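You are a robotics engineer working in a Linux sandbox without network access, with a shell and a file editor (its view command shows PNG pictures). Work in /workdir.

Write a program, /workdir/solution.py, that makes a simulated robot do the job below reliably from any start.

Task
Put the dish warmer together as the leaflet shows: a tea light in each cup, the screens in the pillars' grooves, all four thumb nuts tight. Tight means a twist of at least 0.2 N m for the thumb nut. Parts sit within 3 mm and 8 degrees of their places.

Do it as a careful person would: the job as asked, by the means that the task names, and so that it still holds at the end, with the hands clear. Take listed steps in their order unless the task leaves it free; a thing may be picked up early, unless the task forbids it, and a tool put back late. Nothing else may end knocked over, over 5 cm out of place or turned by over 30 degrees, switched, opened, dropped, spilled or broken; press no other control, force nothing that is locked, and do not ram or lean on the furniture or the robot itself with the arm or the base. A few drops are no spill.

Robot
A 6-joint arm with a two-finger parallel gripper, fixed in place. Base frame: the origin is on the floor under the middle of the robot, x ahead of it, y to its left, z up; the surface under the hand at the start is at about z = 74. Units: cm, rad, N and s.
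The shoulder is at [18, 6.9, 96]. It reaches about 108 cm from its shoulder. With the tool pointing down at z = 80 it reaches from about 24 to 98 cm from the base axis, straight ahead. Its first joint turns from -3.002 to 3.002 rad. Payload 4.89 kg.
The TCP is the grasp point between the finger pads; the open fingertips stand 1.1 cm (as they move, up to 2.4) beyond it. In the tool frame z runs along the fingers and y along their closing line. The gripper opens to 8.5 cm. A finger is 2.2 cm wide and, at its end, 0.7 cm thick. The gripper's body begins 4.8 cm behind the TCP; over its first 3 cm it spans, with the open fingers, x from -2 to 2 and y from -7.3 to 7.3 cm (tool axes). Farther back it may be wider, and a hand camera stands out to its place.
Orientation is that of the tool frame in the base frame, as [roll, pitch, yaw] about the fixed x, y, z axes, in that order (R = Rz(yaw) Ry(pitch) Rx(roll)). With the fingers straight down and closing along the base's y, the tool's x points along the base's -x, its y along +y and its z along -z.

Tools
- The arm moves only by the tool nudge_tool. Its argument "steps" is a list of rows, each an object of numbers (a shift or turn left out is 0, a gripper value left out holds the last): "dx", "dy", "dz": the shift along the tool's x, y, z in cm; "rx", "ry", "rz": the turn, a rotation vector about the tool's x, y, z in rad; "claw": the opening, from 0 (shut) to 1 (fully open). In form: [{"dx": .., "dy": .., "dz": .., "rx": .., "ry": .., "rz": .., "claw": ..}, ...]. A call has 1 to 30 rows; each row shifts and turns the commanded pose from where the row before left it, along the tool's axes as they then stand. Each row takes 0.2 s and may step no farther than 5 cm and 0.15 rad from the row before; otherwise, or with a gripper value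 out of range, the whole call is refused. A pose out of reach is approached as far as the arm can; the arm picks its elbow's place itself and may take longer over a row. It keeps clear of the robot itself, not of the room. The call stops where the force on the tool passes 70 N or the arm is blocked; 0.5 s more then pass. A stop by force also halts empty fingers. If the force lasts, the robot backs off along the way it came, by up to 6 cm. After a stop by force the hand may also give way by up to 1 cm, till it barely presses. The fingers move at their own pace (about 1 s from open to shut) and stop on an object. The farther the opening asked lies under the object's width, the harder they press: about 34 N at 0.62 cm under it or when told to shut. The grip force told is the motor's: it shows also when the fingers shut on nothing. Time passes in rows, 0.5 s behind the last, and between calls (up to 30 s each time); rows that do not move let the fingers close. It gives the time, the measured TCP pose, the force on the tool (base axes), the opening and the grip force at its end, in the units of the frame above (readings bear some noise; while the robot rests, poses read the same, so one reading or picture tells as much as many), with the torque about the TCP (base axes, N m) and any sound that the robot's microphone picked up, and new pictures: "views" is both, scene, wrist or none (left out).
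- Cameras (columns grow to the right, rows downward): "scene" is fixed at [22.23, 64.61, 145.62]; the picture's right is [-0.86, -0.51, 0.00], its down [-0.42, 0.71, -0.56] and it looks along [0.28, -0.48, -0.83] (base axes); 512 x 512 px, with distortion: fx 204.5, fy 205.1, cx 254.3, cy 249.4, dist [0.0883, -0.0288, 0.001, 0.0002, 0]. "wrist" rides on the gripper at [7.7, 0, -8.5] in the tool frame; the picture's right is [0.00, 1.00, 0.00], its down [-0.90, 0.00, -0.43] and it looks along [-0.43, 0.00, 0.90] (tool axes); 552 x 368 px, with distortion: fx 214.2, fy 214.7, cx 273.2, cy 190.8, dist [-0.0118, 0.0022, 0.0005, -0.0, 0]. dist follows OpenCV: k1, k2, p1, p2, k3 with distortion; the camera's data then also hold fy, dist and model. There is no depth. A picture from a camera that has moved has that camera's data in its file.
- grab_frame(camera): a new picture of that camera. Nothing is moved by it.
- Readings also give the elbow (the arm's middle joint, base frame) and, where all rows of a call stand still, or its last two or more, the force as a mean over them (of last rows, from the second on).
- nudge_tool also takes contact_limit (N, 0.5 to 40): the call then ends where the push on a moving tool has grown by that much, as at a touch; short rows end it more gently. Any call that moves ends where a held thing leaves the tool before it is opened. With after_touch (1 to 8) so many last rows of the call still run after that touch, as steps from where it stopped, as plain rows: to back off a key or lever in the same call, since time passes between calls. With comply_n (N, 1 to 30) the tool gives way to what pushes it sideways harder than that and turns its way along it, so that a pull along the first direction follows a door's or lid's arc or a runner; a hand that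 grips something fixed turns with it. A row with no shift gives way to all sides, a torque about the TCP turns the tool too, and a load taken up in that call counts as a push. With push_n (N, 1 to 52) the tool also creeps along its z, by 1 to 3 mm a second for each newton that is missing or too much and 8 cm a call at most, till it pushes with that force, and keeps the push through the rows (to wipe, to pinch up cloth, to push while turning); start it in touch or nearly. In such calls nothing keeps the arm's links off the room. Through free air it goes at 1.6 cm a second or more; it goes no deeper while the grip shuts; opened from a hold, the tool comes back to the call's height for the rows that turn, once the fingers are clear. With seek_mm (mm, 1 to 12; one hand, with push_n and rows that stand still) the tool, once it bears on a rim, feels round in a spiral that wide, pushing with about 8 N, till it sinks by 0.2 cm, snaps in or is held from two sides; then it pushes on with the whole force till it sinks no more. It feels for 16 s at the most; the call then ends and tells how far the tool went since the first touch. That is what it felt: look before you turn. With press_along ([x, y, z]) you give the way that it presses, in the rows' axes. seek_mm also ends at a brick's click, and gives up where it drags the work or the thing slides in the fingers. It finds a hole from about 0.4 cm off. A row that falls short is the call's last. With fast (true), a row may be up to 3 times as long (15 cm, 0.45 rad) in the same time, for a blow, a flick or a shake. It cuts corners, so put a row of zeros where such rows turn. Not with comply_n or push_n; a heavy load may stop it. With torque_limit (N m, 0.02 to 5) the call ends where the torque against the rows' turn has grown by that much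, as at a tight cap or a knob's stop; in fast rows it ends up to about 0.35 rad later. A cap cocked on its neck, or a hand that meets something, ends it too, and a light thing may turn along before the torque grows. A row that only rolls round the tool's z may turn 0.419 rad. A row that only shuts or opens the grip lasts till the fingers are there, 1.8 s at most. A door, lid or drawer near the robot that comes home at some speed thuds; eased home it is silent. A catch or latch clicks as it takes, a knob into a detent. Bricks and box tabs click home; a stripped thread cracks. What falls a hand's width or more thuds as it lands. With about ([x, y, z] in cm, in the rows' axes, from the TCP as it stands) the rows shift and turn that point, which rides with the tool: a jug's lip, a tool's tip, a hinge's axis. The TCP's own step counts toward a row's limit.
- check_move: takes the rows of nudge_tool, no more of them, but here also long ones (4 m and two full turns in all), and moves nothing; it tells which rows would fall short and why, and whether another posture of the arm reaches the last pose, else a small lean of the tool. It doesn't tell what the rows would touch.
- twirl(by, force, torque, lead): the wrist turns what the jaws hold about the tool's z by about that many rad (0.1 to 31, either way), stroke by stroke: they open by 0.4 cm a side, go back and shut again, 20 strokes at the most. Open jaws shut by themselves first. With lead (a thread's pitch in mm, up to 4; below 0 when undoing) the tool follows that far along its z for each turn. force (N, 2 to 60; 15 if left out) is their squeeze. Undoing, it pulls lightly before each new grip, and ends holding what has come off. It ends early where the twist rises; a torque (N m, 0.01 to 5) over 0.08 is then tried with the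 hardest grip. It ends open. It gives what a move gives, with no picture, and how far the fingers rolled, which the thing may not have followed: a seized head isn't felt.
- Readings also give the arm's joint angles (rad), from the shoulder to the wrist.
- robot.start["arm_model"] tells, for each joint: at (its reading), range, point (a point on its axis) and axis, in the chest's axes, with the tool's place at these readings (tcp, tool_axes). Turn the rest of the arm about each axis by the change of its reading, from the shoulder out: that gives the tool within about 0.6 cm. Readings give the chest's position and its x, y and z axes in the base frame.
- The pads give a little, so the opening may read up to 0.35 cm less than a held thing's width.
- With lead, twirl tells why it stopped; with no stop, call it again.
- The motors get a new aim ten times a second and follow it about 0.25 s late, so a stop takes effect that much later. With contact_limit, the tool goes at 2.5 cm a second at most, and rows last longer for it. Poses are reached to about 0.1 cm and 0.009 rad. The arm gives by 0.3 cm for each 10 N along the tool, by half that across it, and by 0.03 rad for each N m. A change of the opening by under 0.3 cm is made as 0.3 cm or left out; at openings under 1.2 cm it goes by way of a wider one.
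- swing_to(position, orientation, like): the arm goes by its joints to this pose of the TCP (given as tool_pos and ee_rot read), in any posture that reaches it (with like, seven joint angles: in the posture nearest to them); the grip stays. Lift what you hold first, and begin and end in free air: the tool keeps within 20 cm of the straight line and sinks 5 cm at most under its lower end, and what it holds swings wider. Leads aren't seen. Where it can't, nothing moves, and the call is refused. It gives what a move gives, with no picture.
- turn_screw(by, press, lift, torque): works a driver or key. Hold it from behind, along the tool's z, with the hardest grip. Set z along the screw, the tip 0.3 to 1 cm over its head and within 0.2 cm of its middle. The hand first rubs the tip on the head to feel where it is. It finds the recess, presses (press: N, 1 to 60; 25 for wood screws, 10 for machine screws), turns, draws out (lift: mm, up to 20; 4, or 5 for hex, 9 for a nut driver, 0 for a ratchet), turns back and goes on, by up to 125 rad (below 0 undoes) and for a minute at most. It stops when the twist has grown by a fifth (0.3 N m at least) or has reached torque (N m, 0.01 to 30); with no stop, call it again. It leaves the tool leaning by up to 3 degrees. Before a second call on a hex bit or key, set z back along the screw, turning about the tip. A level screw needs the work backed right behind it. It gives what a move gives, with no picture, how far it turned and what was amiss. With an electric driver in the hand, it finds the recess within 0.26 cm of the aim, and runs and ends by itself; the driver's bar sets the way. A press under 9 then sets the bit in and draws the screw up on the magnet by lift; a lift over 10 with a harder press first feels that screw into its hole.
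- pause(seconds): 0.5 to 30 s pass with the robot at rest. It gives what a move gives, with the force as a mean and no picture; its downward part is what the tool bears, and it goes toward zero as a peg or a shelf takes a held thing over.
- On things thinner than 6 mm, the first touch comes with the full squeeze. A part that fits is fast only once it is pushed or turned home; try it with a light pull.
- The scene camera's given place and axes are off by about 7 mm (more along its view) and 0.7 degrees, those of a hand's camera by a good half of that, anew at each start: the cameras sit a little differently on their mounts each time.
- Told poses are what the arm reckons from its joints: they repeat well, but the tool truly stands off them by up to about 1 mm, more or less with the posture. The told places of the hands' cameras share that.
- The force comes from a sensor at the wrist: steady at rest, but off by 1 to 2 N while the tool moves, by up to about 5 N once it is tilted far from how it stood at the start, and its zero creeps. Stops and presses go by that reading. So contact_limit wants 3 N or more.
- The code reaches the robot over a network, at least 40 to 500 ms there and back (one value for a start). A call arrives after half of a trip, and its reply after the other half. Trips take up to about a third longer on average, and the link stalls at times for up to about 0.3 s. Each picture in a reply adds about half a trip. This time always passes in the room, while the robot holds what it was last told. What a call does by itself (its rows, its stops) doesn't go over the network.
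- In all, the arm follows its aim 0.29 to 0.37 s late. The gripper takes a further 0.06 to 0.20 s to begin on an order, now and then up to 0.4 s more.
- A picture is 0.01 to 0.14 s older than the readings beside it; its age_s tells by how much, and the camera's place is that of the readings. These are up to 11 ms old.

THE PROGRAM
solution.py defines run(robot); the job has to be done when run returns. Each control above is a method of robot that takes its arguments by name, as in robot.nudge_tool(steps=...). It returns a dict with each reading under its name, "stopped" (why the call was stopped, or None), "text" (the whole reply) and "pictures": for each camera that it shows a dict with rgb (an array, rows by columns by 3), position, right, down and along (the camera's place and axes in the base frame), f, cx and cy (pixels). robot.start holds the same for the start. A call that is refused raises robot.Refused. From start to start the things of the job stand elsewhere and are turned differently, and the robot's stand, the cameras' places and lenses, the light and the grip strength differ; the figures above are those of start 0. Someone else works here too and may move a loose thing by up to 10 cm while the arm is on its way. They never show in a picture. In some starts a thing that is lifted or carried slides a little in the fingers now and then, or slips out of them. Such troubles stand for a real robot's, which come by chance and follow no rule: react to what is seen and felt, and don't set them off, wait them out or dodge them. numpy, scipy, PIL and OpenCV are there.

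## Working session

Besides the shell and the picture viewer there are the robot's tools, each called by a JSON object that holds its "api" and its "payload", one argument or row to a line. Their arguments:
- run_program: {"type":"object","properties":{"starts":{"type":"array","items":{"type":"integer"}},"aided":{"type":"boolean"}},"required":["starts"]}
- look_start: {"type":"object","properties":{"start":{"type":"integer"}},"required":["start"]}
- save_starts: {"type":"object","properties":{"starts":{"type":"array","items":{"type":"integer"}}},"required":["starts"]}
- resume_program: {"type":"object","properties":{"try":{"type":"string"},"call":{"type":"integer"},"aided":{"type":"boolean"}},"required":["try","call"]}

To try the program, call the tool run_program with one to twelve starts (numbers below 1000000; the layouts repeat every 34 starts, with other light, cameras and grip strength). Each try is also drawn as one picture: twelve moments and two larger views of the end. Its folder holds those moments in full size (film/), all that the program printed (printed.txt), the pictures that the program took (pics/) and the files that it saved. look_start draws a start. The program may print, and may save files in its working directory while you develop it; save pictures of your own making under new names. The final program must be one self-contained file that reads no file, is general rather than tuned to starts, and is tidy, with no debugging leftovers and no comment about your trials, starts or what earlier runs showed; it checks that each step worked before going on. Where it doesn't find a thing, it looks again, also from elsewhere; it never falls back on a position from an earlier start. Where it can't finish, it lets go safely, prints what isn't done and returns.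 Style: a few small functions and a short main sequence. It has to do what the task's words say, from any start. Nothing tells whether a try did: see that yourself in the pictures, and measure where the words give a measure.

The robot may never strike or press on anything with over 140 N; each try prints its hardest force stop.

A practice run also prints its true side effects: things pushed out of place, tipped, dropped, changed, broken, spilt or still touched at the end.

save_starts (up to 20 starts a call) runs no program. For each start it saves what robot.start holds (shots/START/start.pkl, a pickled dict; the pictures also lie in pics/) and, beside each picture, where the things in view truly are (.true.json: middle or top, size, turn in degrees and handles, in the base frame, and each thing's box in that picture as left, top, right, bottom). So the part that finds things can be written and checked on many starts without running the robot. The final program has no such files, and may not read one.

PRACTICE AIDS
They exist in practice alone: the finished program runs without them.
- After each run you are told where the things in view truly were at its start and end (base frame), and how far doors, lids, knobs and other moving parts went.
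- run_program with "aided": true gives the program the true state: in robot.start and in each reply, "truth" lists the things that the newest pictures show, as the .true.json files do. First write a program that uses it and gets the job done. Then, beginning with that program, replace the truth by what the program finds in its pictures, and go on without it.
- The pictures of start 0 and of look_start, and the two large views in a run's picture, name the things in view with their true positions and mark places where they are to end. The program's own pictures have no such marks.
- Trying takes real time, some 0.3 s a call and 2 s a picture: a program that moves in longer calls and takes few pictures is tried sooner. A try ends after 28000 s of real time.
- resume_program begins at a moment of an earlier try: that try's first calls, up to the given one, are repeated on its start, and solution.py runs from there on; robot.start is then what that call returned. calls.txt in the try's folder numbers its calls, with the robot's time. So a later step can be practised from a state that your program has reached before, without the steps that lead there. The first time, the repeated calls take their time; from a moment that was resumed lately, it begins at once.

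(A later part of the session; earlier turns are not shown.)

```bash
cd /workdir; cat dev/src/e_find.py dev/src/f_bench.py
```

```text
# ---------------------------------------------------------------- finding parts in a picture

CELL = 0.3


def footprint(thing):
    """The thing's outline from above, as a picture centred on its middle."""
    half = int(np.linalg.norm(thing.kind.size) / 2 / CELL) + 5
    shape = np.zeros((2 * half + 1,) * 2, np.uint8)
    for box in thing.kind.blocks:
        corners = (carry(thing.pose, list(itertools.product(*box.T))) - thing.middle)[:, :2] / CELL + half
        cv2.fillConvexPoly(shape, cv2.convexHull(corners.round().astype(np.int32)), 1)
    return shape


def guesses(view, kind, rest, centre, span):
    """Poses within span of centre, and resting at its height, at which the picture has the kind's
    colour in the kind's outline, each with how well it does, the best first."""
    steps = np.arange(-span - kind.size.max() / 2, span + kind.size.max() / 2, CELL)
    cells = np.dstack([*np.meshgrid(centre[0] + steps, centre[1] + steps), np.zeros((len(steps),) * 2)])
    levels = [view.project(cells + (centre[2] + z) * UP) for z in rest.levels]
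    clear = np.min([sample(view.clear, pixels) for pixels in levels], axis=0)
    colour = np.min([sample(view.masks[kind.colour], pixels) for pixels in levels], axis=0) * clear
    if colour.sum() < 10:
        return []
    things, scores = [Thing(kind, upright(0, 0, centre[2], yaw) @ rest.pose) for yaw in rest.yaws], []
    for thing in things:
        inside = footprint(thing)
        around = cv2.dilate(inside, np.ones((7, 7))) - cv2.dilate(inside, np.ones((3, 3)))
        within, without = (cv2.filter2D(colour, -1, part / part.sum(), borderType=0)
                           / np.maximum(cv2.filter2D(clear, -1, part / part.sum(), borderType=0), 0.6)
                           for part in (inside, around))
        scores.append(within - without)
    score, which = np.max(scores, axis=0), np.argmax(scores, axis=0)
    peaks = np.argwhere((score > 0.2) & (score == cv2.dilate(score, np.ones((9, 9)))))
    peaks = sorted(map(tuple, peaks), key=lambda peak: -score[peak])[:2 * kind.count + 4]
    return [(shifted(things[which[peak]].pose, (cells[peak] - things[which[peak]].middle) * (1, 1, 0)), score[peak])
            for peak in peaks]


def level_shifts(thing, view, span):
    """A grid of shifts up to span, about a pixel apart."""
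    step = np.linalg.norm(thing.middle - view.camera[:3, 3]) / view.picture["f"] * 1.3
    steps = np.linspace(-span, span, 2 * math.ceil(span / step) + 1)
    return np.array(list(itertools.product(steps, steps, [0])))


def sweep(thing, view, shifts, turns=(0,), others=()):
    """Moves the thing by the one of shifts and the one of turns at which most edges agree."""
    start, frame, best = thing.pose, pose(thing.middle), (-1, thing.pose)
    for turn in turns:
        thing.pose = nudged(frame, (0, 0, 0, 0, 0, turn)) @ start
        points, normals, _ = view.edges(thing, others)
        if len(points):
            points, normals = (rows[::len(points) // 200 + 1] for rows in (points, normals))
            doubled = np.c_[normals[:, 0] ** 2 - normals[:, 1] ** 2, 2 * normals.prod(1)]
            scores = (sample(view.field, view.project(points + shifts[:, None])) * doubled).sum(2).mean(1)
            best = max(best, (scores.max(), shifted(thing.pose, shifts[scores.argmax()])), key=lambda b: b[0])
    thing.pose = best[1]


def support(thing, view, others=()):
    """The share of the thing's visible edges that the picture bears out, and the share visible."""
    points, normals, shown = view.edges(thing, others)
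    if len(points) < 8:
        return 0.0, 0.0
    pixels = view.project(points)
    offsets, contrast = view.nearest_edges(pixels, normals, 1.5)
    field = sample(view.field, pixels)
    aligned = np.cos(np.arctan2(field[:, 1], field[:, 0]) - 2 * np.arctan2(normals[:, 1], normals[:, 0]))
    return (ramp(contrast, 0.03, 0.1) * ramp(abs(offsets), 1.3, 0.7) * ramp(aligned, 0.3, 0.7)).mean(), shown


def evidence(thing, view, others=()):
    """How many more of the thing's edge samples show than a bare half."""
    return (support(thing, view, others)[0] - 0.5) * len(view.edges(thing, others)[0])


def coloured(thing, view, others=()):
    """The share of the kind's colour just inside the thing's visible edges, or just inside those of its top."""
    points = view.edges(thing, others)[0]
    top = points[:, 2] > thing.points[:, 2].max() - 0.1
    if top.sum() < 8:
        return 0.0
    inward = (thing.middle - points) * (1, 1, 0)
    pixels = view.project(points + 0.25 * inward / np.linalg.norm(inward, axis=1, keepdims=True))
    shares = sample(view.masks[thing.kind.colour], pixels)
    return max(shares.mean(), shares[top].mean())


def on_table(thing, view, others=()):
    """The share of table among what the picture shows round the thing."""
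    inside = footprint(thing)
    around = cv2.dilate(inside, np.ones((11, 11))) - cv2.dilate(inside, np.ones((9, 9)))
    cells = (np.argwhere(around)[:, ::-1] - len(inside) // 2) * CELL + thing.middle[:2]
    cells = np.c_[cells, np.full(len(cells), TABLE)]
    pixels = view.project(cells)
    shown = sample(view.clear, pixels) * ~view.hidden(cells, [thing, *others])
    return sample(view.masks["table"], pixels) @ shown / (shown.sum() + 1)


def wrong_way_up(thing, view, others=()):
    """Tells whether the picture clearly shows the thing the other way up than believed.
    A tea light is alike at both ends but for its wick, a dark speck that fades with distance.
    A nut's hub may be lost in shade or glare, so not seeing it proves nothing."""
    if thing.kind is NUT and thing.fallen:
        return False
    if thing.kind is not TEA:
        over = thing.turned_over()
        over.held = thing.held
        return evidence(over, view, others) > evidence(thing, view, others) + 8
    eye = view.camera[:3, 3] - thing.middle
    facing = eye @ thing.pose[:3, 2] / np.linalg.norm(eye)
    grey = cv2.GaussianBlur(view.light.mean(2), (0, 0), 0.6) + 1e-3
    specks = grey / cv2.morphologyEx(grey, cv2.MORPH_CLOSE, np.ones((7, 7)))
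    centre = [(x, y, np.sign(facing)) for x, y in itertools.product(np.arange(-0.4, 0.41, 0.05), repeat=2)]
    darkest = sample(specks, view.project(carry(thing.pose, TEA.middle + centre))).min()
    faintest = 0.75 + 0.028 * (np.linalg.norm(eye) - 13)
    return facing > 0.25 and darkest > faintest or facing < -0.25 and darkest < min(faintest, 0.85)


def settle(thing, view, span, turns, others=()):
    """Finds the exact place of a thing that lies about where it is believed to be."""
    sweep(thing, view, level_shifts(thing, view, span), turns, others)
    fit(thing, [view], pose(thing.middle), (0.5, 0.5, 0, 0, 0, 0.1 * (len(turns) > 1)), others, reaches=(2, 1.5, 1.5))
    return support(thing, view, others)
# ---------------------------------------------------------------- the table and what is on it

GROUND = np.dstack([*np.meshgrid(np.arange(150.0), np.arange(-125.0, 125)), np.full((250, 150), TABLE)])
CARRY_HEIGHT = 11.0


def at_ground(chart, points):
    return sample(chart.astype(np.float32), np.atleast_2d(points)[:, :2] - GROUND[0, 0, :2])


def slant(camera, points):
    ray = points - camera[:3, 3]
    return np.linalg.norm(ray[..., :2], axis=-1) / -ray[..., 2]


class Bench:
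    """The arm, the things that it has seen, and charts of where it has seen bare table and paper.
    Mirages are sightings of fallen parts that came to nothing."""

    def __init__(self, robot):
        self.robot, self.arm, self.mount, self.calibrated = robot, Arm(robot), np.eye(4), False
        self.things, self.held, self.grip = [], None, None
        self.strayed, self.mirages, self.troubles = set(), [], 0
        self.seen, self.bare, self.white = np.zeros((3, *GROUND.shape[:2]), np.float32)

    def of(self, kind):
        return [thing for thing in self.things if thing.kind is kind]

    @property
    def base(self):
        return self.of(BASE)[0]

    def seated(self, kind):
        return [thing for thing in self.base.riders if thing.kind is kind]

    def loose(self, kind):
        return [thing for thing in self.of(kind) if thing.seat is None]

    def missing(self, kind):
        return len(self.of(kind)) < kind.count

    def forget(self, thing):
        """Gives a part up as gone; from now on, parts of its kind may lie any way up."""
        self.things.remove(thing)
        self.strayed.add(thing.kind)
        self.mirages += [thing] * (thing.fallen and not thing.held)

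    def release(self):
        """Notes that the hand has left its part where it is."""
        if self.held:
            self.held.pose, self.held.held, self.held = self.arm.tool @ self.grip, False, None

    def others(self, *left_out):
        riders = [rider for thing in left_out if thing for rider in thing.riders]
        return [thing for thing in self.things if thing not in left_out and thing not in riders]

    def cloud(self, *left_out):
        points = [thing.points for thing in self.others(self.held, *left_out)]
        return np.vstack(points + [np.zeros((1, 3))])

    def boxes(self, opening):
        """The boxes of the hand and of what it holds."""
        if not self.held:
            return hand_boxes(opening)
        load = carry(self.grip, self.held.kind.points)
        return np.vstack([hand_boxes(opening), [(load.min(0), load.max(0))]])

    def table(self, with_robot=True):
        """For each cell, how far it lies inside the table as far as seen, or the room round the robot."""
        cells = np.argwhere(cv2.erode(np.uint8(self.bare > 0.7), np.ones((5, 5))))[:, ::-1]
        room = circle(25, *(SHOULDER - GROUND[0, 0])[:2]) if with_robot or not len(cells) else []
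        hull = cv2.fillConvexPoly(np.zeros(self.bare.shape, np.uint8), cv2.convexHull(np.int32([*cells, *room])), 1)
        return cv2.distanceTransform(hull, cv2.DIST_L2, 5)

    def view(self):
        pictures = self.arm.reply.get("pictures") or self.robot.grab_frame(camera="wrist")["pictures"]
        if self.held:
            self.held.pose = self.arm.tool @ self.grip
        return View(pictures["wrist"], self.arm.tool, self.arm.opening, self.mount)

    def routes(self, goal, boxes):
        """Ways to goal, the plainest first: straight, or up, across and down."""
        def aloft(tool, height, radius):
            inward = max(0, math.dist(tool[:2, 3], SHOULDER[:2]) - radius) * heading(azimuth(tool[:3, 3]))
            return shifted(tool, max(0, TABLE + height - lowest(tool, boxes)) * UP - inward)
        if apart(self.arm.aim, goal) < 10 and clearance(self.arm.aim, boxes, self.cloud()) > 0.5:
            yield [goal]
        for height, radius in itertools.product((CARRY_HEIGHT, 16, 22, 29), (120, 86, 80, 68)):
            first, last = (aloft(tool, height, radius) for tool in (self.arm.aim, goal))
            yield [first, last, goal]
            way = straight_way(first, last)
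            middle = way[len(way) // 2]
            middle[:2, 3] = (SHOULDER + 50 * heading(azimuth(middle[:3, 3])))[:2]
            yield [first, middle, last, goal]

    def travel(self, goal, opening=None):
        """Takes the hand to goal by a clear way, and returns the picture from there."""
        now, then = self.boxes(self.arm.opening), self.boxes(opening or self.arm.opening)
        cloud = self.cloud()
        wanted = 0.8 * min(2, clearance(self.arm.aim, now, cloud), clearance(goal, then, cloud))
        for route in self.routes(goal, np.vstack([now, then])):
            legs = [straight_way(a, b, 2)[1:] for a, b in zip([self.arm.aim] + route, route)]
            if all(clearance(tool, now if leg is legs[0] else then, cloud) >= max(wanted, 0)
                   for leg in legs for tool in leg):
                for i, tool in enumerate(route):
                    if tool is goal or not np.allclose(tool, self.arm.aim, atol=0.05) and not np.allclose(tool, goal):
                        self.arm.move(tool, opening if i or tool is goal else None, look=tool is goal)
                return self.view()
        raise Trouble("there is no clear way for the hand")


def chart(bench, view):
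    pixels = view.project(GROUND)
    shown = sample(view.clear, pixels) * (slant(view.camera, GROUND) < 1.5)
    bench.seen += shown
    bench.bare += shown * sample(view.masks["table"], pixels)
    bench.white += shown * sample(view.masks["pale"], pixels)


def follow(bench, view, target=None):
    """Corrects the places of the loose parts that the picture shows well, and forgets those that are gone."""
    for thing in bench.others(bench.held):
        kind, before, others = thing.kind, thing.pose, bench.others(thing)
        in_view = not thing.fallen and slant(view.camera, thing.middle) < 1.0
        if thing.seat is None and kind in KINDS[1:] and (thing is target or in_view) and not (thing.fallen and kind is SCREEN):
            if view.edges(thing, others)[2] > (0.2 if thing is target else 0.7):
                turns = np.linspace(-0.04, 0.04, 9 if kind is SCREEN else 3) if kind.period or abs(thing.up[2]) < 0.5 else (0,)
                if settle(thing, view, 1.0 + kind.large, turns, others)[0] < thing.sure - 0.25:
                    thing.pose = before
                    if thing is target or not kind.large:
                        bench.forget(thing)


def plausible(bench, view, thing, likeness, taken):
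    """Tells whether a guess is worth a closer check. One of a fallen part has to meet more.
    A screen that has left the rack may lie on anything."""
    if thing.fallen:
        taken = taken + bench.of(RACK)
        if likeness < (0.62 if thing.kind.colour == "pale" else 0.42) or at_ground(bench.table(False), thing.middle) < 0.5:
            return False
    if thing.kind is SCREEN and bench.of(RACK):
        taken = [other for other in taken if other.kind is SCREEN]
        if not thing.fallen or view.hidden(thing.middle[None], taken)[0]:
            return False
    return slant(view.camera, thing.middle) < 1.2 and all(other.gap(thing.middle) > 0.8 for other in taken)


def sightings(bench, view, kind, centre, span, others):
    """Parts of this kind that the picture shows on the table round centre where none of the others is, the surest first."""
    strayed, found = kind in bench.strayed and [other.kind for other in others].count(kind) < kind.count, []
    for rest in RESTS[kind][:None if strayed else 1]:
        taken = [other for other in others if other.kind in KINDS]
        for guess, likeness in guesses(view, kind, rest, (*centre[:2], TABLE), span):
            thing = Thing(kind, guess)
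            if plausible(bench, view, thing, likeness, taken):
                taken += [thing] * kind.large
                score, shown = settle(thing, view, 1.5 if kind.large else 1.0, rest.turns, others)
                lenient = strayed and not thing.fallen
                if ((score > thing.sure - 0.1 * lenient or kind.large and likeness > 0.68) and shown > 0.65
                        and (kind is SCREEN and thing.fallen
                             or on_table(thing, view, others) > (0.1 if kind is SCREEN else 0.3 if lenient else 0.5))):
                    found.append(thing)
    return sorted(found, key=lambda thing: -evidence(thing, view, others))


def spots_on_base(bench, view, kind, centre, span):
    """Parts of this kind on the base round centre, by their colour alone, for they may lean; the likeliest first."""
    alike, eye = [other for other in bench.things if other.kind.colour == kind.colour], view.camera[:3, 3]
    options = [(likeness + 0.1 * (rest is RESTS[kind][0]), Thing(kind, guess), rest) for rest in RESTS[kind]
               for guess, likeness in guesses(view, kind, rest, centre, span)]
    for likeness, thing, rest in sorted(options, key=lambda option: -option[0]):
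        behind = eye + (thing.middle - eye) * (eye[2] - TABLE) / (eye[2] - thing.middle[2])
        if (likeness > 0.55 and slant(view.camera, thing.middle) < 1.0 and bench.base.gap(thing.middle) < 0.8
                and not view.hidden(behind[None], alike)[0]):
            settle(thing, view, 0.4, rest.turns, bench.things)
            yield thing


def identify(bench, view, target):
    """Sees from close by how a part lies that may have fallen."""
    others = bench.others(target)
    for thing in sightings(bench, view, target.kind, target.middle, 3, others)[:1]:
        if target.gap(thing.middle) < 3:
            agrees = thing.pose[:3, 2] @ target.pose[:3, 2] > -0.5
            target.pose = (thing if agrees else thing.turned_over()).pose
    if wrong_way_up(target, view, others):
        target.pose = target.turned_over().pose


def notice(bench, view, target=None):
    """Brings what is known of the table up to date with a picture."""
    if target and target.kind in bench.strayed and not target.kind.large:
        identify(bench, view, target)
    follow(bench, view, target)
    for kind in KINDS:
        if bench.missing(kind) or not kind.large:
            for thing in sightings(bench, view, kind, view.tool[:3, 3], 40 if bench.missing(kind) else 10, bench.things):
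                if all(other.gap(thing.middle) > 0.5 for other in bench.of(kind) + bench.mirages * thing.fallen):
                    bench.things.append(thing)
    screens = bench.loose(SCREEN)
    if len(screens) == 2 and apart(screens[0].pose, screens[1].pose) < 6 and not (bench.calibrated and SCREEN in bench.strayed):
        rack = upright(*(screens[0].middle + screens[1].middle)[:2] / 2, TABLE, yaw_of(screens[0].pose))
        bench.things = bench.others(*bench.of(RACK)) + [Thing(RACK, rack)]


def viewpoints(bench):
    """Poses high over the table, clear of its walls."""
    inside = bench.table()
    for radius, angle, lean in itertools.product((38, 50, 62, 74, 84), np.arange(-1.6, 1.7, 0.16), (-0.25, 0, 0.25)):
        tool = hand_pose((SHOULDER + radius * heading(angle)) * (1, 1, 0) + 104 * UP, angle, lean * heading(angle))
        if reachable(tool) and at_ground(inside, [tool[:3, 3], *posture(tool)[3]]).min() > 13:
            yield tool


def survey(bench, looks=25):
    """Looks down on the table, round the known parts first and ever more steeply.
    After each look it yields whether it has covered their surroundings."""
    view, cells = bench.view(), GROUND[::3, ::3]
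    clear, on_hand = cv2.erode(view.clear, np.ones((25, 25))), inverse(view.tool) @ view.camera

    def slants(tool):
        steep = slant(tool @ on_hand, cells)
        return np.where((sample(clear, view.project(cells, tool @ on_hand)) > 0.5) & (steep < 1.0), steep, 3.0)

    best = slants(view.tool)
    for _ in range(looks):
        chart(bench, view)
        notice(bench, view)
        gaps = [thing.gap(cells) for thing in bench.things if thing.kind in KINDS]
        wanted = np.exp(-(np.min(gaps, axis=0) / 22) ** 2) + 0.02 if gaps else 1
        wanted *= ((bench.table() > 0) | (bench.seen < 0.5))[::3, ::3]
        gains = [(np.sum(wanted * np.maximum(best - slants(tool), 0)), tool) for tool in viewpoints(bench)]
        if not gains:
            raise Trouble("the camera shows no table")
        gain, tool = max(gains, key=lambda option: option[0] / (150 + apart(option[1], view.tool)))
        yield np.sum(wanted * (best - slants(tool) > 1.5)) < 15
        view = bench.travel(tool, FULL_OPENING)
        best = np.minimum(best, slants(tool))


def find_leaflet(bench):
    """Finds the leaflet's stand by its lower margin, which has table before it and at both ends."""
    paper = (bench.white - bench.bare) / np.maximum(bench.seen, 1)
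    offsets = np.dstack([*np.meshgrid(*[np.arange(-28.0, 29)] * 2), np.zeros((57, 57))])
    options = []
    for yaw in azimuth(bench.base.middle) + np.arange(-1.3, 1.3, 0.03):
        x, y = offsets @ heading(yaw), abs(offsets @ heading(yaw + math.pi / 2))
        margin, front, ends = (part / part.sum() for part in (
            (abs(x - 2) < 2) & (y < 21), (abs(x + 2) < 2) & (y < 21), (abs(x - 1.5) < 1.5) & (abs(y - 24) < 3)))
        score = cv2.filter2D(paper, -1, margin - front - 0.5 * ends) * (bench.base.gap(GROUND) < 30)
        options.append((score.max(), upright(*GROUND.reshape(-1, 3)[score.argmax()], yaw)))
    score, place = max(options, key=lambda option: option[0])
    if score > 1:
        bench.things.append(Thing(LEAFLET, place))


def over(bench, place, yaw, height, lean=0.0, aside=0.0):
    """Yields the pose, if there is one, from which the camera faces a place on the table."""
    place = (*place[:2], TABLE + height) + (3 - 22 * lean) * heading(yaw) + aside * heading(yaw + math.pi / 2)
    tools = [hand_pose(place - back * heading(azimuth(place)), yaw, lean * heading(yaw)) for back in range(0, 25, 3)]
    boxes, cloud = bench.boxes(bench.arm.opening), bench.cloud()
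    yield from itertools.islice((tool for tool in tools if clearance(tool, boxes, cloud) > 2), 1)


def look_below(bench):
    """Looks from higher up at the table under the hand."""
    for tool in over(bench, bench.arm.aim[:3, 3], yaw_and_lean(bench.arm.aim)[0], 20):
        notice(bench, bench.travel(tool, FULL_OPENING))


def look_down_on(bench, thing):
    """Finds a part on the base anew from straight above, where its place does not depend on its height."""
    yaw = azimuth(thing.middle) + 1.5 * (bench.troubles % 3 - 1)
    for tool in over(bench, thing.middle + 4.7 * heading(yaw), yaw, thing.floor - TABLE + 15):
        view = bench.travel(tool, FULL_OPENING)
        spots = spots_on_base(bench, view, thing.kind, (*thing.middle[:2], thing.floor), 2)
        return next((spot for spot in spots if apart(spot.pose, thing.pose) < 4), None)


def calibrate(bench):
    """Finds how the camera truly sits on the hand, from views of the base from all sides."""
    base, ahead = bench.base, azimuth(bench.base.middle)
    spots = ((0, 29), (0, 22, 0, 9), (0, 22, 0, -9), (-1.3, 18), (-2.6, 22), (-2.6, 14), (0, 16, 0.3), (0, 14), (1.3, 18), (2.6, 22))
    views = [bench.travel(tool, FULL_OPENING) for turn, *rest in spots for tool in over(bench, base.middle, ahead + turn, *rest)]
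    others = bench.others(base)
    for view in views[:1]:
        sweep(base, view, level_shifts(base, view, 2.5), (0, -0.04, 0.04), others)
    for reaches in ((10, 8, 6, 4, 3), (3, 2, 1.5, 1.5)):
        fit(base, views, base.pose, (1, 1, 0, 0, 0, 0.05), others, (0.5, 0.5, 0.5, 0.01, 0.01, 0.01), reaches)
    if len(views) < 5 or np.mean([support(base, view, others)[0] for view in views]) < 0.55:
        raise Trouble("the views of the base do not agree")
    bench.mount, bench.calibrated, bench.strayed = inverse(views[0].told) @ views[0].camera, True, set()
    for view in views[:3]:
        notice(bench, view)


def get_bearings(bench):
    bench.things = []
    for covered in survey(bench):
        if covered and not any(map(bench.missing, KINDS)):
            break
    if not bench.of(BASE):
        raise Trouble("the base was not found")
    find_leaflet(bench)
    calibrate(bench)
```

```bash
cd /workdir; cat dev/src/g_hand.py
```

```text
# ---------------------------------------------------------------- taking and putting down

ANY_LEAN = ALL_ROUND
OPEN_BY, RELEASE_BY = 1.7, 1.1


def pinch_pose(kind, pinch, lean):
    """The tool in the part's frame, leaning about its closing line."""
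    x, y, tips, yaw, width, roll = (*pinch, 0)[:6]
    half = min(kind.middle[2], tips + 0.5)
    tip = (x, y, half + (tips - half) * math.cos(lean)) + math.sin(lean) * heading(yaw)
    return pose(turn=(roll, 0, 0)) @ hand_pose(tip, yaw, lean * heading(yaw)) @ pose((0, 0, -tip_depth(width)))


def backed(tool):
    """The tool drawn back along itself, as far as the reach allows."""
    ways = [tool @ pose((0, 0, -back)) for back in (7, 5.5, 4)]
    return next((way for way in ways if reachable(way)), ways[-1])


def grips(bench, thing, goals, pinches, leans):
    """The ways to grip the thing so that the hand stays off the table here, and at one of the goals
    meets it only just before the thing does."""
    def level(tool):
        return tool[2, 2] < -0.5 and abs(tool[2, 1]) < 0.2
    floors = [carry(place, thing.kind.points)[:, 2].min() for place in (thing.pose, *goals)]
    for pinch, lean in itertools.product(pinches, leans):
        start, fingers = pinch_pose(thing.kind, pinch, lean), hand_boxes(pinch[4])
        if not (level(thing.pose @ start) and reachable(thing.pose @ start)):
            continue
        for goal, floor in zip(goals, floors[1:]):
            hold = start
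            if level(goal @ hold):
                for place, limit in ((thing.pose, max(TABLE, floors[0] + min(0.18, pinch[2]))), (goal, floor - 0.25)):
                    lift = max(0, limit - lowest(place @ hold, fingers))
                    hold = inverse(place) @ raised(place @ hold, lift)
                if math.dist(hold[:3, 3], start[:3, 3]) < (1.5 if thing.kind.large else 0.9):
                    yield thing.pose @ hold, goal @ hold, pinch[4]


def best_grip(bench, thing, goals, pinches, leans):
    """The tool's pose at the thing and at a goal, and the width there, with the most room.
    After each trouble it favours another side."""
    cloud, rooms = bench.cloud(thing), {}

    def room(tool, opening, above):
        key = (tool.round(2).tobytes(), opening)
        if key not in rooms:
            ways = raised(tool, above), raised(tool, 3), backed(tool)
            rooms[key] = min(clearance(way, hand_boxes(opening), cloud) for way in ways)
        return rooms[key]

    def effort(grip):
        here, there, width = grip
        return (sum(8 * math.acos(min(1, -tool[2, 2])) ** 2 + 0.1 * posture(tool)[1] ** 2 for tool in (here, there))
                + 0.15 * abs(posture(here)[1] - posture(bench.arm.tool)[1]) + width / 2
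                + 0.3 * bench.troubles * math.cos(posture(here)[1] + 2.4 * bench.troubles)
                + 0.1 * math.dist(carry(there, (7.7, 0, 0))[:2], bench.base.middle[:2]))

    best, most = None, 0.1
    for grip in sorted(grips(bench, thing, goals, pinches, leans), key=effort):
        free = min(room(grip[0], grip[2] + OPEN_BY, 0), room(grip[1], grip[2] + RELEASE_BY, 1.0), 1.0)
        if free > most + 0.02:
            best, most = grip, free
        if most == 1.0:
            break
    return best


def shut_on(bench, thing, width):
    """Shuts the fingers, on a tea light's thin foil only gently."""
    bench.arm.fingers(width - 0.4 if thing.kind is TEA else 0, look=True)


def take(bench, thing, goals, pinches, leans=(0,)):
    """Looks at the thing from close by and grips it. Returns the goal that this grip suits, or
    None where no grip suits any, or the closer look shows the thing to lie another way up."""
    arm, name, up = bench.arm, thing.kind.name, thing.up
    for looks in range(6):
        grip = best_grip(bench, thing, goals, pinches, leans)
        if grip is None or thing.up @ up < 0.7:
            return None
        here, there, width = grip
        if looks and apart(backed(here), arm.tool) < 1.5 and np.linalg.norm(turn_of(here @ inverse(arm.tool))) < 0.15:
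            break
        notice(bench, bench.travel(backed(here), width + OPEN_BY), thing)
        if thing not in bench.things:
            raise Trouble(f"the {name} is not where it was seen")
    else:
        raise Trouble(f"the looks at the {name} do not agree")
    arm.move(backed(here), width + OPEN_BY)
    if arm.move(here, step=1.5, touch=6) and math.dist(arm.tool[:3, 3], here[:3, 3]) > 0.3:
        raise Trouble(f"the fingers met something over the {name}")
    shut_on(bench, thing, width)
    if arm.opening < 0.1 or abs(arm.opening - width) > (0.7 if thing.fallen and thing.kind.large else 0.35):
        bench.strayed.add(thing.kind)
        if thing.fallen and bench.troubles > 1:
            bench.forget(thing)
        raise Trouble(f"the fingers shut to {arm.opening:.1f} cm on the {name}")
    return there @ inverse(here) @ thing.pose if hold(bench, thing, here) else None


def hold(bench, thing, aim):
    """Sees how the thing sits in the fingers that shut on it at aim. Lets go if it is the other way up."""
    bench.held, bench.grip, thing.held = thing, inverse(aim) @ thing.pose, True
    bench.grip[2, 3] += (inverse(bench.arm.tool) @ aim)[2, 3]
    view = bench.view()
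    if thing.kind is SCREEN and bench.arm.opening < 1:
        check_screen(bench, view)
    elif thing.kind in bench.strayed and not thing.kind.large and wrong_way_up(thing, view):
        let_go(bench)
        thing.pose = thing.turned_over().pose
    else:
        fit_held(bench, view, (0.15, 0.08, 0.02, 0, 0, 0.01))
    if bench.base.gap(thing.middle) > 0:
        thing.home = thing.pose
    return thing.held


def fit_held(bench, view, doubt):
    frame = view.tool.copy()
    frame[:3, 3] = carry(view.tool, (0, 0, tip_depth(bench.arm.opening) - 0.7))
    fit(bench.held, [view], frame, doubt, reaches=(4, 2, 1.5))
    bench.grip = inverse(view.tool) @ bench.held.pose


def check_held(bench, view):
    """Sees whether the part has slid down in the fingers, and where it is now."""
    thing, before = bench.held, bench.held.pose
    slides = [x * view.tool[:3, 0] - z * UP for x in (0, -0.1, 0.1) for z in np.arange(-0.1, 1.2, 0.1)]
    sweep(thing, view, np.array(slides))
    doubt = (0.12, 0.05, 0.15, 0, 0.04, 0.01)
    if np.linalg.norm(view.project(thing.middle) - view.project(carry(before, thing.kind.middle))) < 1.5:
        thing.pose, doubt = before, (0.04, 0.04, 0.02, 0, 0.003, 0.004)
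    fit_held(bench, view, doubt)
    if support(thing, view)[0] < 0.3:
        raise Trouble(f"the {thing.kind.name} does not show in the fingers")


def check_screen(bench, view):
    """Sees how far along a level screen is held, by where it stops standing out from both sides:
    at the corner of its top and, seen from beyond its end, again at that of its foot."""
    screen, along = bench.held, np.arange(8.3, 12.5, 0.02)
    fit_held(bench, view, (0, 0.05, 0, 0, 0, 0.004))
    way = np.sign(screen.pose[:3, 0] @ view.tool[:3, 0])
    lines = carry(screen.pose, [[(way * x, y, SCREEN.size[2]) for x in along] for y in (-0.3, 0, 0.3)])
    left, top, right = sample(view.light, view.project(lines)) ** 0.45
    ridge = np.minimum(np.linalg.norm(top - left, axis=1), np.linalg.norm(top - right, axis=1))
    before, after = (np.convolve(ridge, half, "valid") for half in np.repeat(np.eye(2)[::-1], 5, axis=1) / 5)
    ends, drops = along[4:-5] + 0.01, (before - after) / (before + after + 0.3)
    eye = carry(inverse(screen.pose), view.camera[:3, 3]) * (way, 1, 1)
    feet = ends + np.maximum(eye[0] - ends, 0) * SCREEN.size[2] / eye[2]
    end = ends[np.argmax(drops + 0.6 * np.interp(feet, ends, drops))]
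    bench.grip = bench.grip @ pose((way * (end - SCREEN.size[0] / 2), 0, 0))
    screen.pose = view.tool @ bench.grip
    if support(screen, view)[0] < 0.3:
        raise Trouble("the screen does not show in the fingers")


def let_go(bench):
    bench.release()
    bench.arm.fingers(bench.arm.opening + RELEASE_BY)
    bench.arm.move(backed(bench.arm.aim), step=2, look=True)


def put_down(bench, goal):
    """Sets the held part down by touch, however it sits in the fingers."""
    tool, thing = goal @ inverse(bench.grip), bench.held
    bench.travel(raised(tool, 6))
    for _ in range(3):
        bench.arm.move(raised(tool, -0.6), step=1, touch=8 if thing.kind is SCREEN else 4)
        if bench.arm.tool[2, 3] < tool[2, 3] + 0.5:
            break
    let_go(bench)
    thing.pose = goal


def free_places(bench, thing):
    """Places on bare table in easy reach, the near and roomy ones first."""
    bare = cv2.erode(cv2.morphologyEx(np.uint8(bench.bare > 0.7), cv2.MORPH_CLOSE, np.ones((7, 7))), np.ones((15, 15)))
    cells = GROUND[(bare > 0) & (bench.table() > 18) & (abs(np.linalg.norm(GROUND - SHOULDER, axis=2) - 65) < 18)]
    room = np.min([other.gap(cells) for other in bench.others(thing)], axis=0) - thing.kind.size.max() / 2
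    return cells[np.argsort(np.linalg.norm(cells - thing.middle, axis=1) - 8 * np.minimum(room, 20))]


def as_it_lies(thing):
    return shifted(thing.pose, -thing.middle * (1, 1, 0) - thing.floor * UP)


def put_back(bench):
    """Sets the held part down at its home or, if the hand has no room or reach for that, at a free place."""
    arm, thing, cloud = bench.arm, bench.held, bench.cloud()
    arm.move(raised(arm.aim, max(0.5, TABLE + CARRY_HEIGHT - lowest(arm.aim, bench.boxes(arm.opening)))))
    places = [thing.home] + [upright(*place, yaw) @ as_it_lies(Thing(thing.kind, thing.home))
                             for place in free_places(bench, thing)[:1] for yaw in ALL_ROUND]
    put_down(bench, max(places, key=lambda place: all(
        clearance(raised(place @ inverse(bench.grip), z), hand_boxes(arm.opening), cloud) > 0 for z in (0, CARRY_HEIGHT))))


def fetch(bench, thing):
    """Sets a small part down at a free place: upright if one grip can do that, else on its edge,
    which is half way there, else as it lies but turned."""
    kind, up, place = thing.kind, thing.up, free_places(bench, thing)[0]
    standing = [np.eye(4)] + [Rest(kind, FLIPPED).pose] * (kind is PILLAR)
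    on_edge = [Rest(kind, ON_EDGE).pose @ pose(turn=spin * UP) for spin in ALL_ROUND[:12] if up[2] < -0.5]
    for rests, yaws in ((standing, ALL_ROUND[::3]), (on_edge, ALL_ROUND[::3]), ([as_it_lies(thing)], ALL_ROUND[5:13:2])):
        goal = take(bench, thing, [upright(*place, yaw) @ rest for yaw in yaws for rest in rests], kind.pinches, ANY_LEAN)
        if goal is not None:
            return put_down(bench, goal)
        if thing.up @ up < 0.7:
            return
    bench.forget(thing)


def lift_off(bench, thing):
    """Takes a small part off the base however it lies there, and sees how it comes to lie on the table."""
    arm, kind, place = bench.arm, thing.kind, free_places(bench, thing)[0]
    goals = [upright(*place, yaw) @ as_it_lies(thing) for yaw in ALL_ROUND[::6]]
    grip = best_grip(bench, thing, goals, [*kind.pinches, *kind.handles], ANY_LEAN)
    if grip is None:
        raise Trouble(f"there is no room to grip the {kind.name} that lies on the base")
    here, there, width = grip
    bench.travel(backed(here), width + OPEN_BY)
    arm.move(here, step=1.5, touch=6)
    shut_on(bench, thing, width)
    if arm.opening < 1:
        raise Trouble(f"the fingers missed the {kind.name} that lies on the base")
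    bench.things.append(thing)
    bench.held, bench.grip, thing.held = thing, inverse(arm.tool) @ thing.pose, True
    thing.home = there @ inverse(here) @ thing.pose
    put_down(bench, thing.home)
    bench.things.remove(thing)
    look_below(bench)


def drag(bench, thing, farthest, force, near_enough):
    """Draws a large part over the table, by the shortest clear way after which it is near_enough."""
    cloud = bench.cloud(thing)
    cloud = cloud[cloud[:, 2] < TABLE + thing.kind.size[2]]
    inward = azimuth(thing.middle) + math.pi
    ways = [length * heading(inward + turn) for length in np.linspace(0, farthest, 10)[1:]
            for turn in sorted(np.linspace(-1.2, 1.2, 13), key=abs)]
    wanted = min(2.0, 0.9 * thing.gap(cloud).min())
    for way in ways:
        if near_enough(shifted(thing.pose, way)) and all(
                thing.gap(cloud - share * way).min() >= wanted for share in np.linspace(0.1, 1, 10)):
            pinches, leans = [*thing.kind.pinches, *thing.kind.handles], np.arange(-6, 7) * math.pi / 18
            if take(bench, thing, [shifted(thing.pose, way)], pinches, leans) is None:
                raise Trouble(f"there is no room to grip the {thing.kind.name}")
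            bench.arm.move(shifted(bench.arm.aim, way), step=1, touch=force)
            let_go(bench)
            thing.pose = upright(*thing.pose[:2, 3], TABLE, yaw_of(thing.pose))
            return
    raise Trouble(f"there is no clear way to draw the {thing.kind.name} nearer")


# ---------------------------------------------------------------- a fallen screen

SCOOP_OPENING = 3.0
SCREEN_LEANS = (0, 0.17, -0.17, 0.35, -0.35)


def face_shows(sheet, view, others):
    """The solid angle of what is in view of a screen's face, and that of the part of it that has its colour."""
    points = carry(sheet.pose, [(x, 0, z) for x in spread(-10.4, 10.4, 20) for z in spread(0, 4.6, 10)])
    pixels, rays = view.project(points), points - view.camera[:3, 3]
    angles = abs(rays @ sheet.pose[:3, 1]) / np.linalg.norm(rays, axis=1) ** 3 * sample(view.clear, pixels)
    angles *= ~view.hidden(points, others) & (points[:, 2] > TABLE - 0.3)
    return angles.sum(), angles @ sample(view.masks[SHEET.colour], pixels)


def fit_fallen(place, views, others):
    """The screen near a place, at any height and slope, that explains most of the pictures, if any does."""
    options, screens = [], [other for other in others if other.kind is SCREEN]
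    for view, roll, floor in itertools.product(views, np.arange(-2, 4) * math.pi / 6, (0.5, 2.5)):
        rest = Rest(SHEET, (roll, 0, 0), (0.3, 0.7), floor)
        sheets = (Thing(SHEET, guess) for guess, _ in guesses(view, SHEET, rest, (*place[:2], TABLE), 6))
        for sheet in itertools.islice((sheet for sheet in sheets if not view.hidden(sheet.middle[None], screens)[0]), 1):
            settle(sheet, view, 1.0, rest.turns, others)
            frame = upright(*sheet.middle, yaw_of(sheet.pose))
            fit(sheet, views, frame, (0.5, 0.5, 1, 0.3, 0.1, 0.05), others, reaches=(9, 6, 4, 3, 2, 1.5))
            shown, matched = np.sum([face_shows(sheet, view, others) for view in views], axis=0)
            edges = np.mean([support(sheet, view, others)[0] for view in views])
            top = sheet.middle + sheet.pose[:3, 2] * np.sign(sheet.up[2]) * SHEET.middle[2]
            new = all(np.linalg.norm(other.points - top, axis=1).min() > 0.6 for other in screens)
            if new and edges > 0.52 and matched > 0.55 * shown > 0.02:
                options.append(((2 * matched - shown) * (edges - 0.45), Thing(SCREEN, sheet.pose)))
    return max(options, key=lambda option: option[0], default=(0, None))[1]


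def find_fallen(bench, place, yaw):
    """Looks at a place from three sides, and notes and returns the screen that lies or stands there.
    Its pose is so chosen that its y and z point upward."""
    yaw = azimuth(place) + wrap(yaw - azimuth(place), math.pi)
    views = [bench.travel(tool, FULL_OPENING) for aside in (-8, 8, 0) for tool in over(bench, place, yaw, 17, 0, aside)]
    screen = fit_fallen(place, views, bench.things)
    if screen is None:
        return None
    screen = screen if screen.up[2] > 0 else screen.turned_over()
    screen.pose = raised(screen.pose, max(0, TABLE - screen.floor)) @ pose(turn=math.pi * (screen.up[1] < 0) * UP)
    if not screen.fallen:
        screen.pose = upright(*carry(screen.pose, SCREEN.size[2] * UP) - SCREEN.size[2] * UP, yaw_of(screen.pose))
    bench.things.append(screen)
    return screen


def search_screens(bench):
    """Measures fallen screens anew, and looks for missing ones at the rack and on the base."""
    fallen = [screen for screen in bench.loose(SCREEN) if screen.fallen]
    bench.things = bench.others(*fallen)
    for place in (*fallen, *bench.of(RACK), bench.base):
        if bench.missing(SCREEN):
            find_fallen(bench, place.middle, yaw_of(place.pose))


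def scoops(bench, screen, lying, goals):
    """The ways to slide one finger under the screen's upper edge and tip it up about the lower one.
    Each is the tool's pose under the edge, its pose for shutting, the screen's pose then, and a goal."""
    plate = [(x, y, PLATE_TOP) for x in spread(-13.5, 13.5, 36) for y in spread(-7.5, 7.5, 20)]
    cloud, boxes = np.vstack([bench.cloud(screen), carry(bench.base.pose, plate)]), hand_boxes(SCOOP_OPENING)

    def clear(*tools):
        return all(lowest(tool, boxes) > TABLE + 0.05 and clearance(tool, boxes, cloud) > 0.05 for tool in tools)

    sides = [side for side in (lying, Thing(SCREEN, lying).turned_over().pose) if side[2, 2] > -0.15]
    for (tips, gap), x, slope, lean, side, yaw in itertools.product(
            ((2.6, 0.5), (3.0, 0.5), (3.3, 0.35)), (2, 1.1, 2.8, 0.3, 3.6), (0.6, 0.8, 1.1, 1.35), SCREEN_LEANS, sides, LENGTHWISE):
        way, rise = np.sign(side[2, 1]), max(0, slope - math.asin(side[2, 2]))
        grip = pinch_pose(SCREEN, (-x * math.cos(yaw), 0, tips, yaw, 0.3), lean)
        tipped = side @ pose(turn=(-way * rise, 0, 0))
        aside = way * tipped[:3, 1] * (SCOOP_OPENING / 2 - 0.15 - gap)
        under = shifted(tipped @ grip, (side - tipped)[:3, 2] * SCREEN.size[2] + aside)
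        if rise < 0.75 and clear(under, backed(under), tipped @ grip, raised(tipped @ grip, 3)):
            for goal in goals:
                if all(clearance(raised(goal @ grip, z), hand_boxes(1.4), cloud) > 0.5 for z in (1, 9)):
                    yield under, tipped @ grip, tipped, goal


def scoop(bench, screen, under, shut, tipped):
    arm = bench.arm
    bench.travel(backed(under), SCOOP_OPENING)
    arm.move(under, step=1, touch=6)
    arm.move(shut, step=0.7)
    arm.fingers(0)
    arm.move(raised(arm.aim, 1.5), step=1, look=True)
    if not 0.1 < arm.opening < 0.7:
        raise Trouble("the fingers did not get the fallen screen by its faces")
    screen.pose = raised(tipped, 1.5)
    try:
        hold(bench, screen, arm.aim)
    finally:
        slots = [rack.pose @ slot @ pose(turn=yaw * UP) for rack in bench.of(RACK) for slot in SLOTS for yaw in LENGTHWISE]
        slots = [slot for slot in slots if reachable(slot @ inverse(bench.grip))
                 and all(apart(slot, other.pose) > 2 for other in bench.of(SCREEN) if other is not screen)]
        screen.home = slots[0] if slots else upright(*free_places(bench, screen)[0], yaw_of(tipped))


def prop_up(bench, screen, goals):
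    """Takes a fallen screen by its long edges and lets it slide off the tea lights, so that it comes
    to lean on them with its foot at the pillars. Tells whether there was room for that."""
    def sloping(frame, y, z, slope):
        return frame @ pose((0, y, z), (math.pi / 2 - slope, 0, 0))

    slope = math.asin(screen.up[2])
    width = SCREEN.size[2] * math.cos(slope) + SCREEN.size[1] * math.sin(slope)
    pinches = [(x, -SCREEN.size[2] / 2 * math.cos(slope), -0.45, yaw, width, slope - math.pi / 2)
               for x in (0, -5, 5, -9, 9, -10, 10) for yaw in LENGTHWISE]
    for frame in (bench.base.pose @ upright(0, 0, PLATE_TOP, yaw) for yaw in LENGTHWISE):
        free = all(carry(inverse(frame), other.middle)[1] < 0 for other in bench.seated(SCREEN))
        if free and any(scoops(bench, screen, sloping(frame, 4.4, 0.1, 0.74), goals)):
            if take(bench, screen, [sloping(frame, 4.0, 3.0, slope)], pinches, SCREEN_LEANS) is not None:
                put_down(bench, sloping(frame, 4.0, 1.35, 0.5))
                return True
    return False


def shove(bench, screen):
    """Draws a fallen screen to where it has more room, with the shut fingers pressed on it."""
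    cloud, arm = bench.cloud(screen), bench.arm
    ways = [6 * heading(yaw_of(screen.pose) + turn) for turn in ALL_ROUND if abs(math.sin(turn)) * screen.up[2] < 0.3]
    ways.sort(key=lambda way: sum((screen.gap(cloud - share * way) < room).sum() for share, room in ((0.3, 0.1), (0.6, 0.1), (1, 2))))
    for way, lean, yaw in itertools.product(ways[:6], (0, 0.3), ALL_ROUND[::2]):
        tool = hand_pose(screen.middle, yaw, lean * heading(azimuth(screen.middle))) @ pose((0, 0, -tip_depth(0)))
        if all(clearance(at, hand_boxes(0), cloud) > 0.3 for at in (backed(tool), tool, shifted(tool, way))):
            bench.travel(backed(tool), 0)
            arm.move(tool @ pose((0, 0, 0.5)), step=1, touch=4)
            arm.move(shifted(arm.aim, way), step=0.5, push=7)
            arm.move(backed(arm.aim))
            screen.pose = shifted(screen.pose, way)
            return
    raise Trouble("there is no room for the hand at the fallen screen")


def take_fallen(bench, screen, goals):
    """Grips a fallen screen by its faces, if need be after propping it up for that. Returns the goal
    that the grip suits, or None where it is not there or there is no room at it."""
    for _ in range(3):
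        bench.things.remove(screen)
        sighted, screen = screen, find_fallen(bench, screen.middle, yaw_of(screen.pose))
        if screen is None:
            return bench.mirages.append(sighted)
        if not screen.fallen:
            return take(bench, screen, goals, SCREEN.pinches, SCREEN_LEANS)
        if screen.up[2] > 0.2 or bench.troubles % 2:
            for *poses, goal in scoops(bench, screen, screen.pose, goals):
                scoop(bench, screen, *poses)
                return goal
        if not prop_up(bench, screen, goals):
            return None
```

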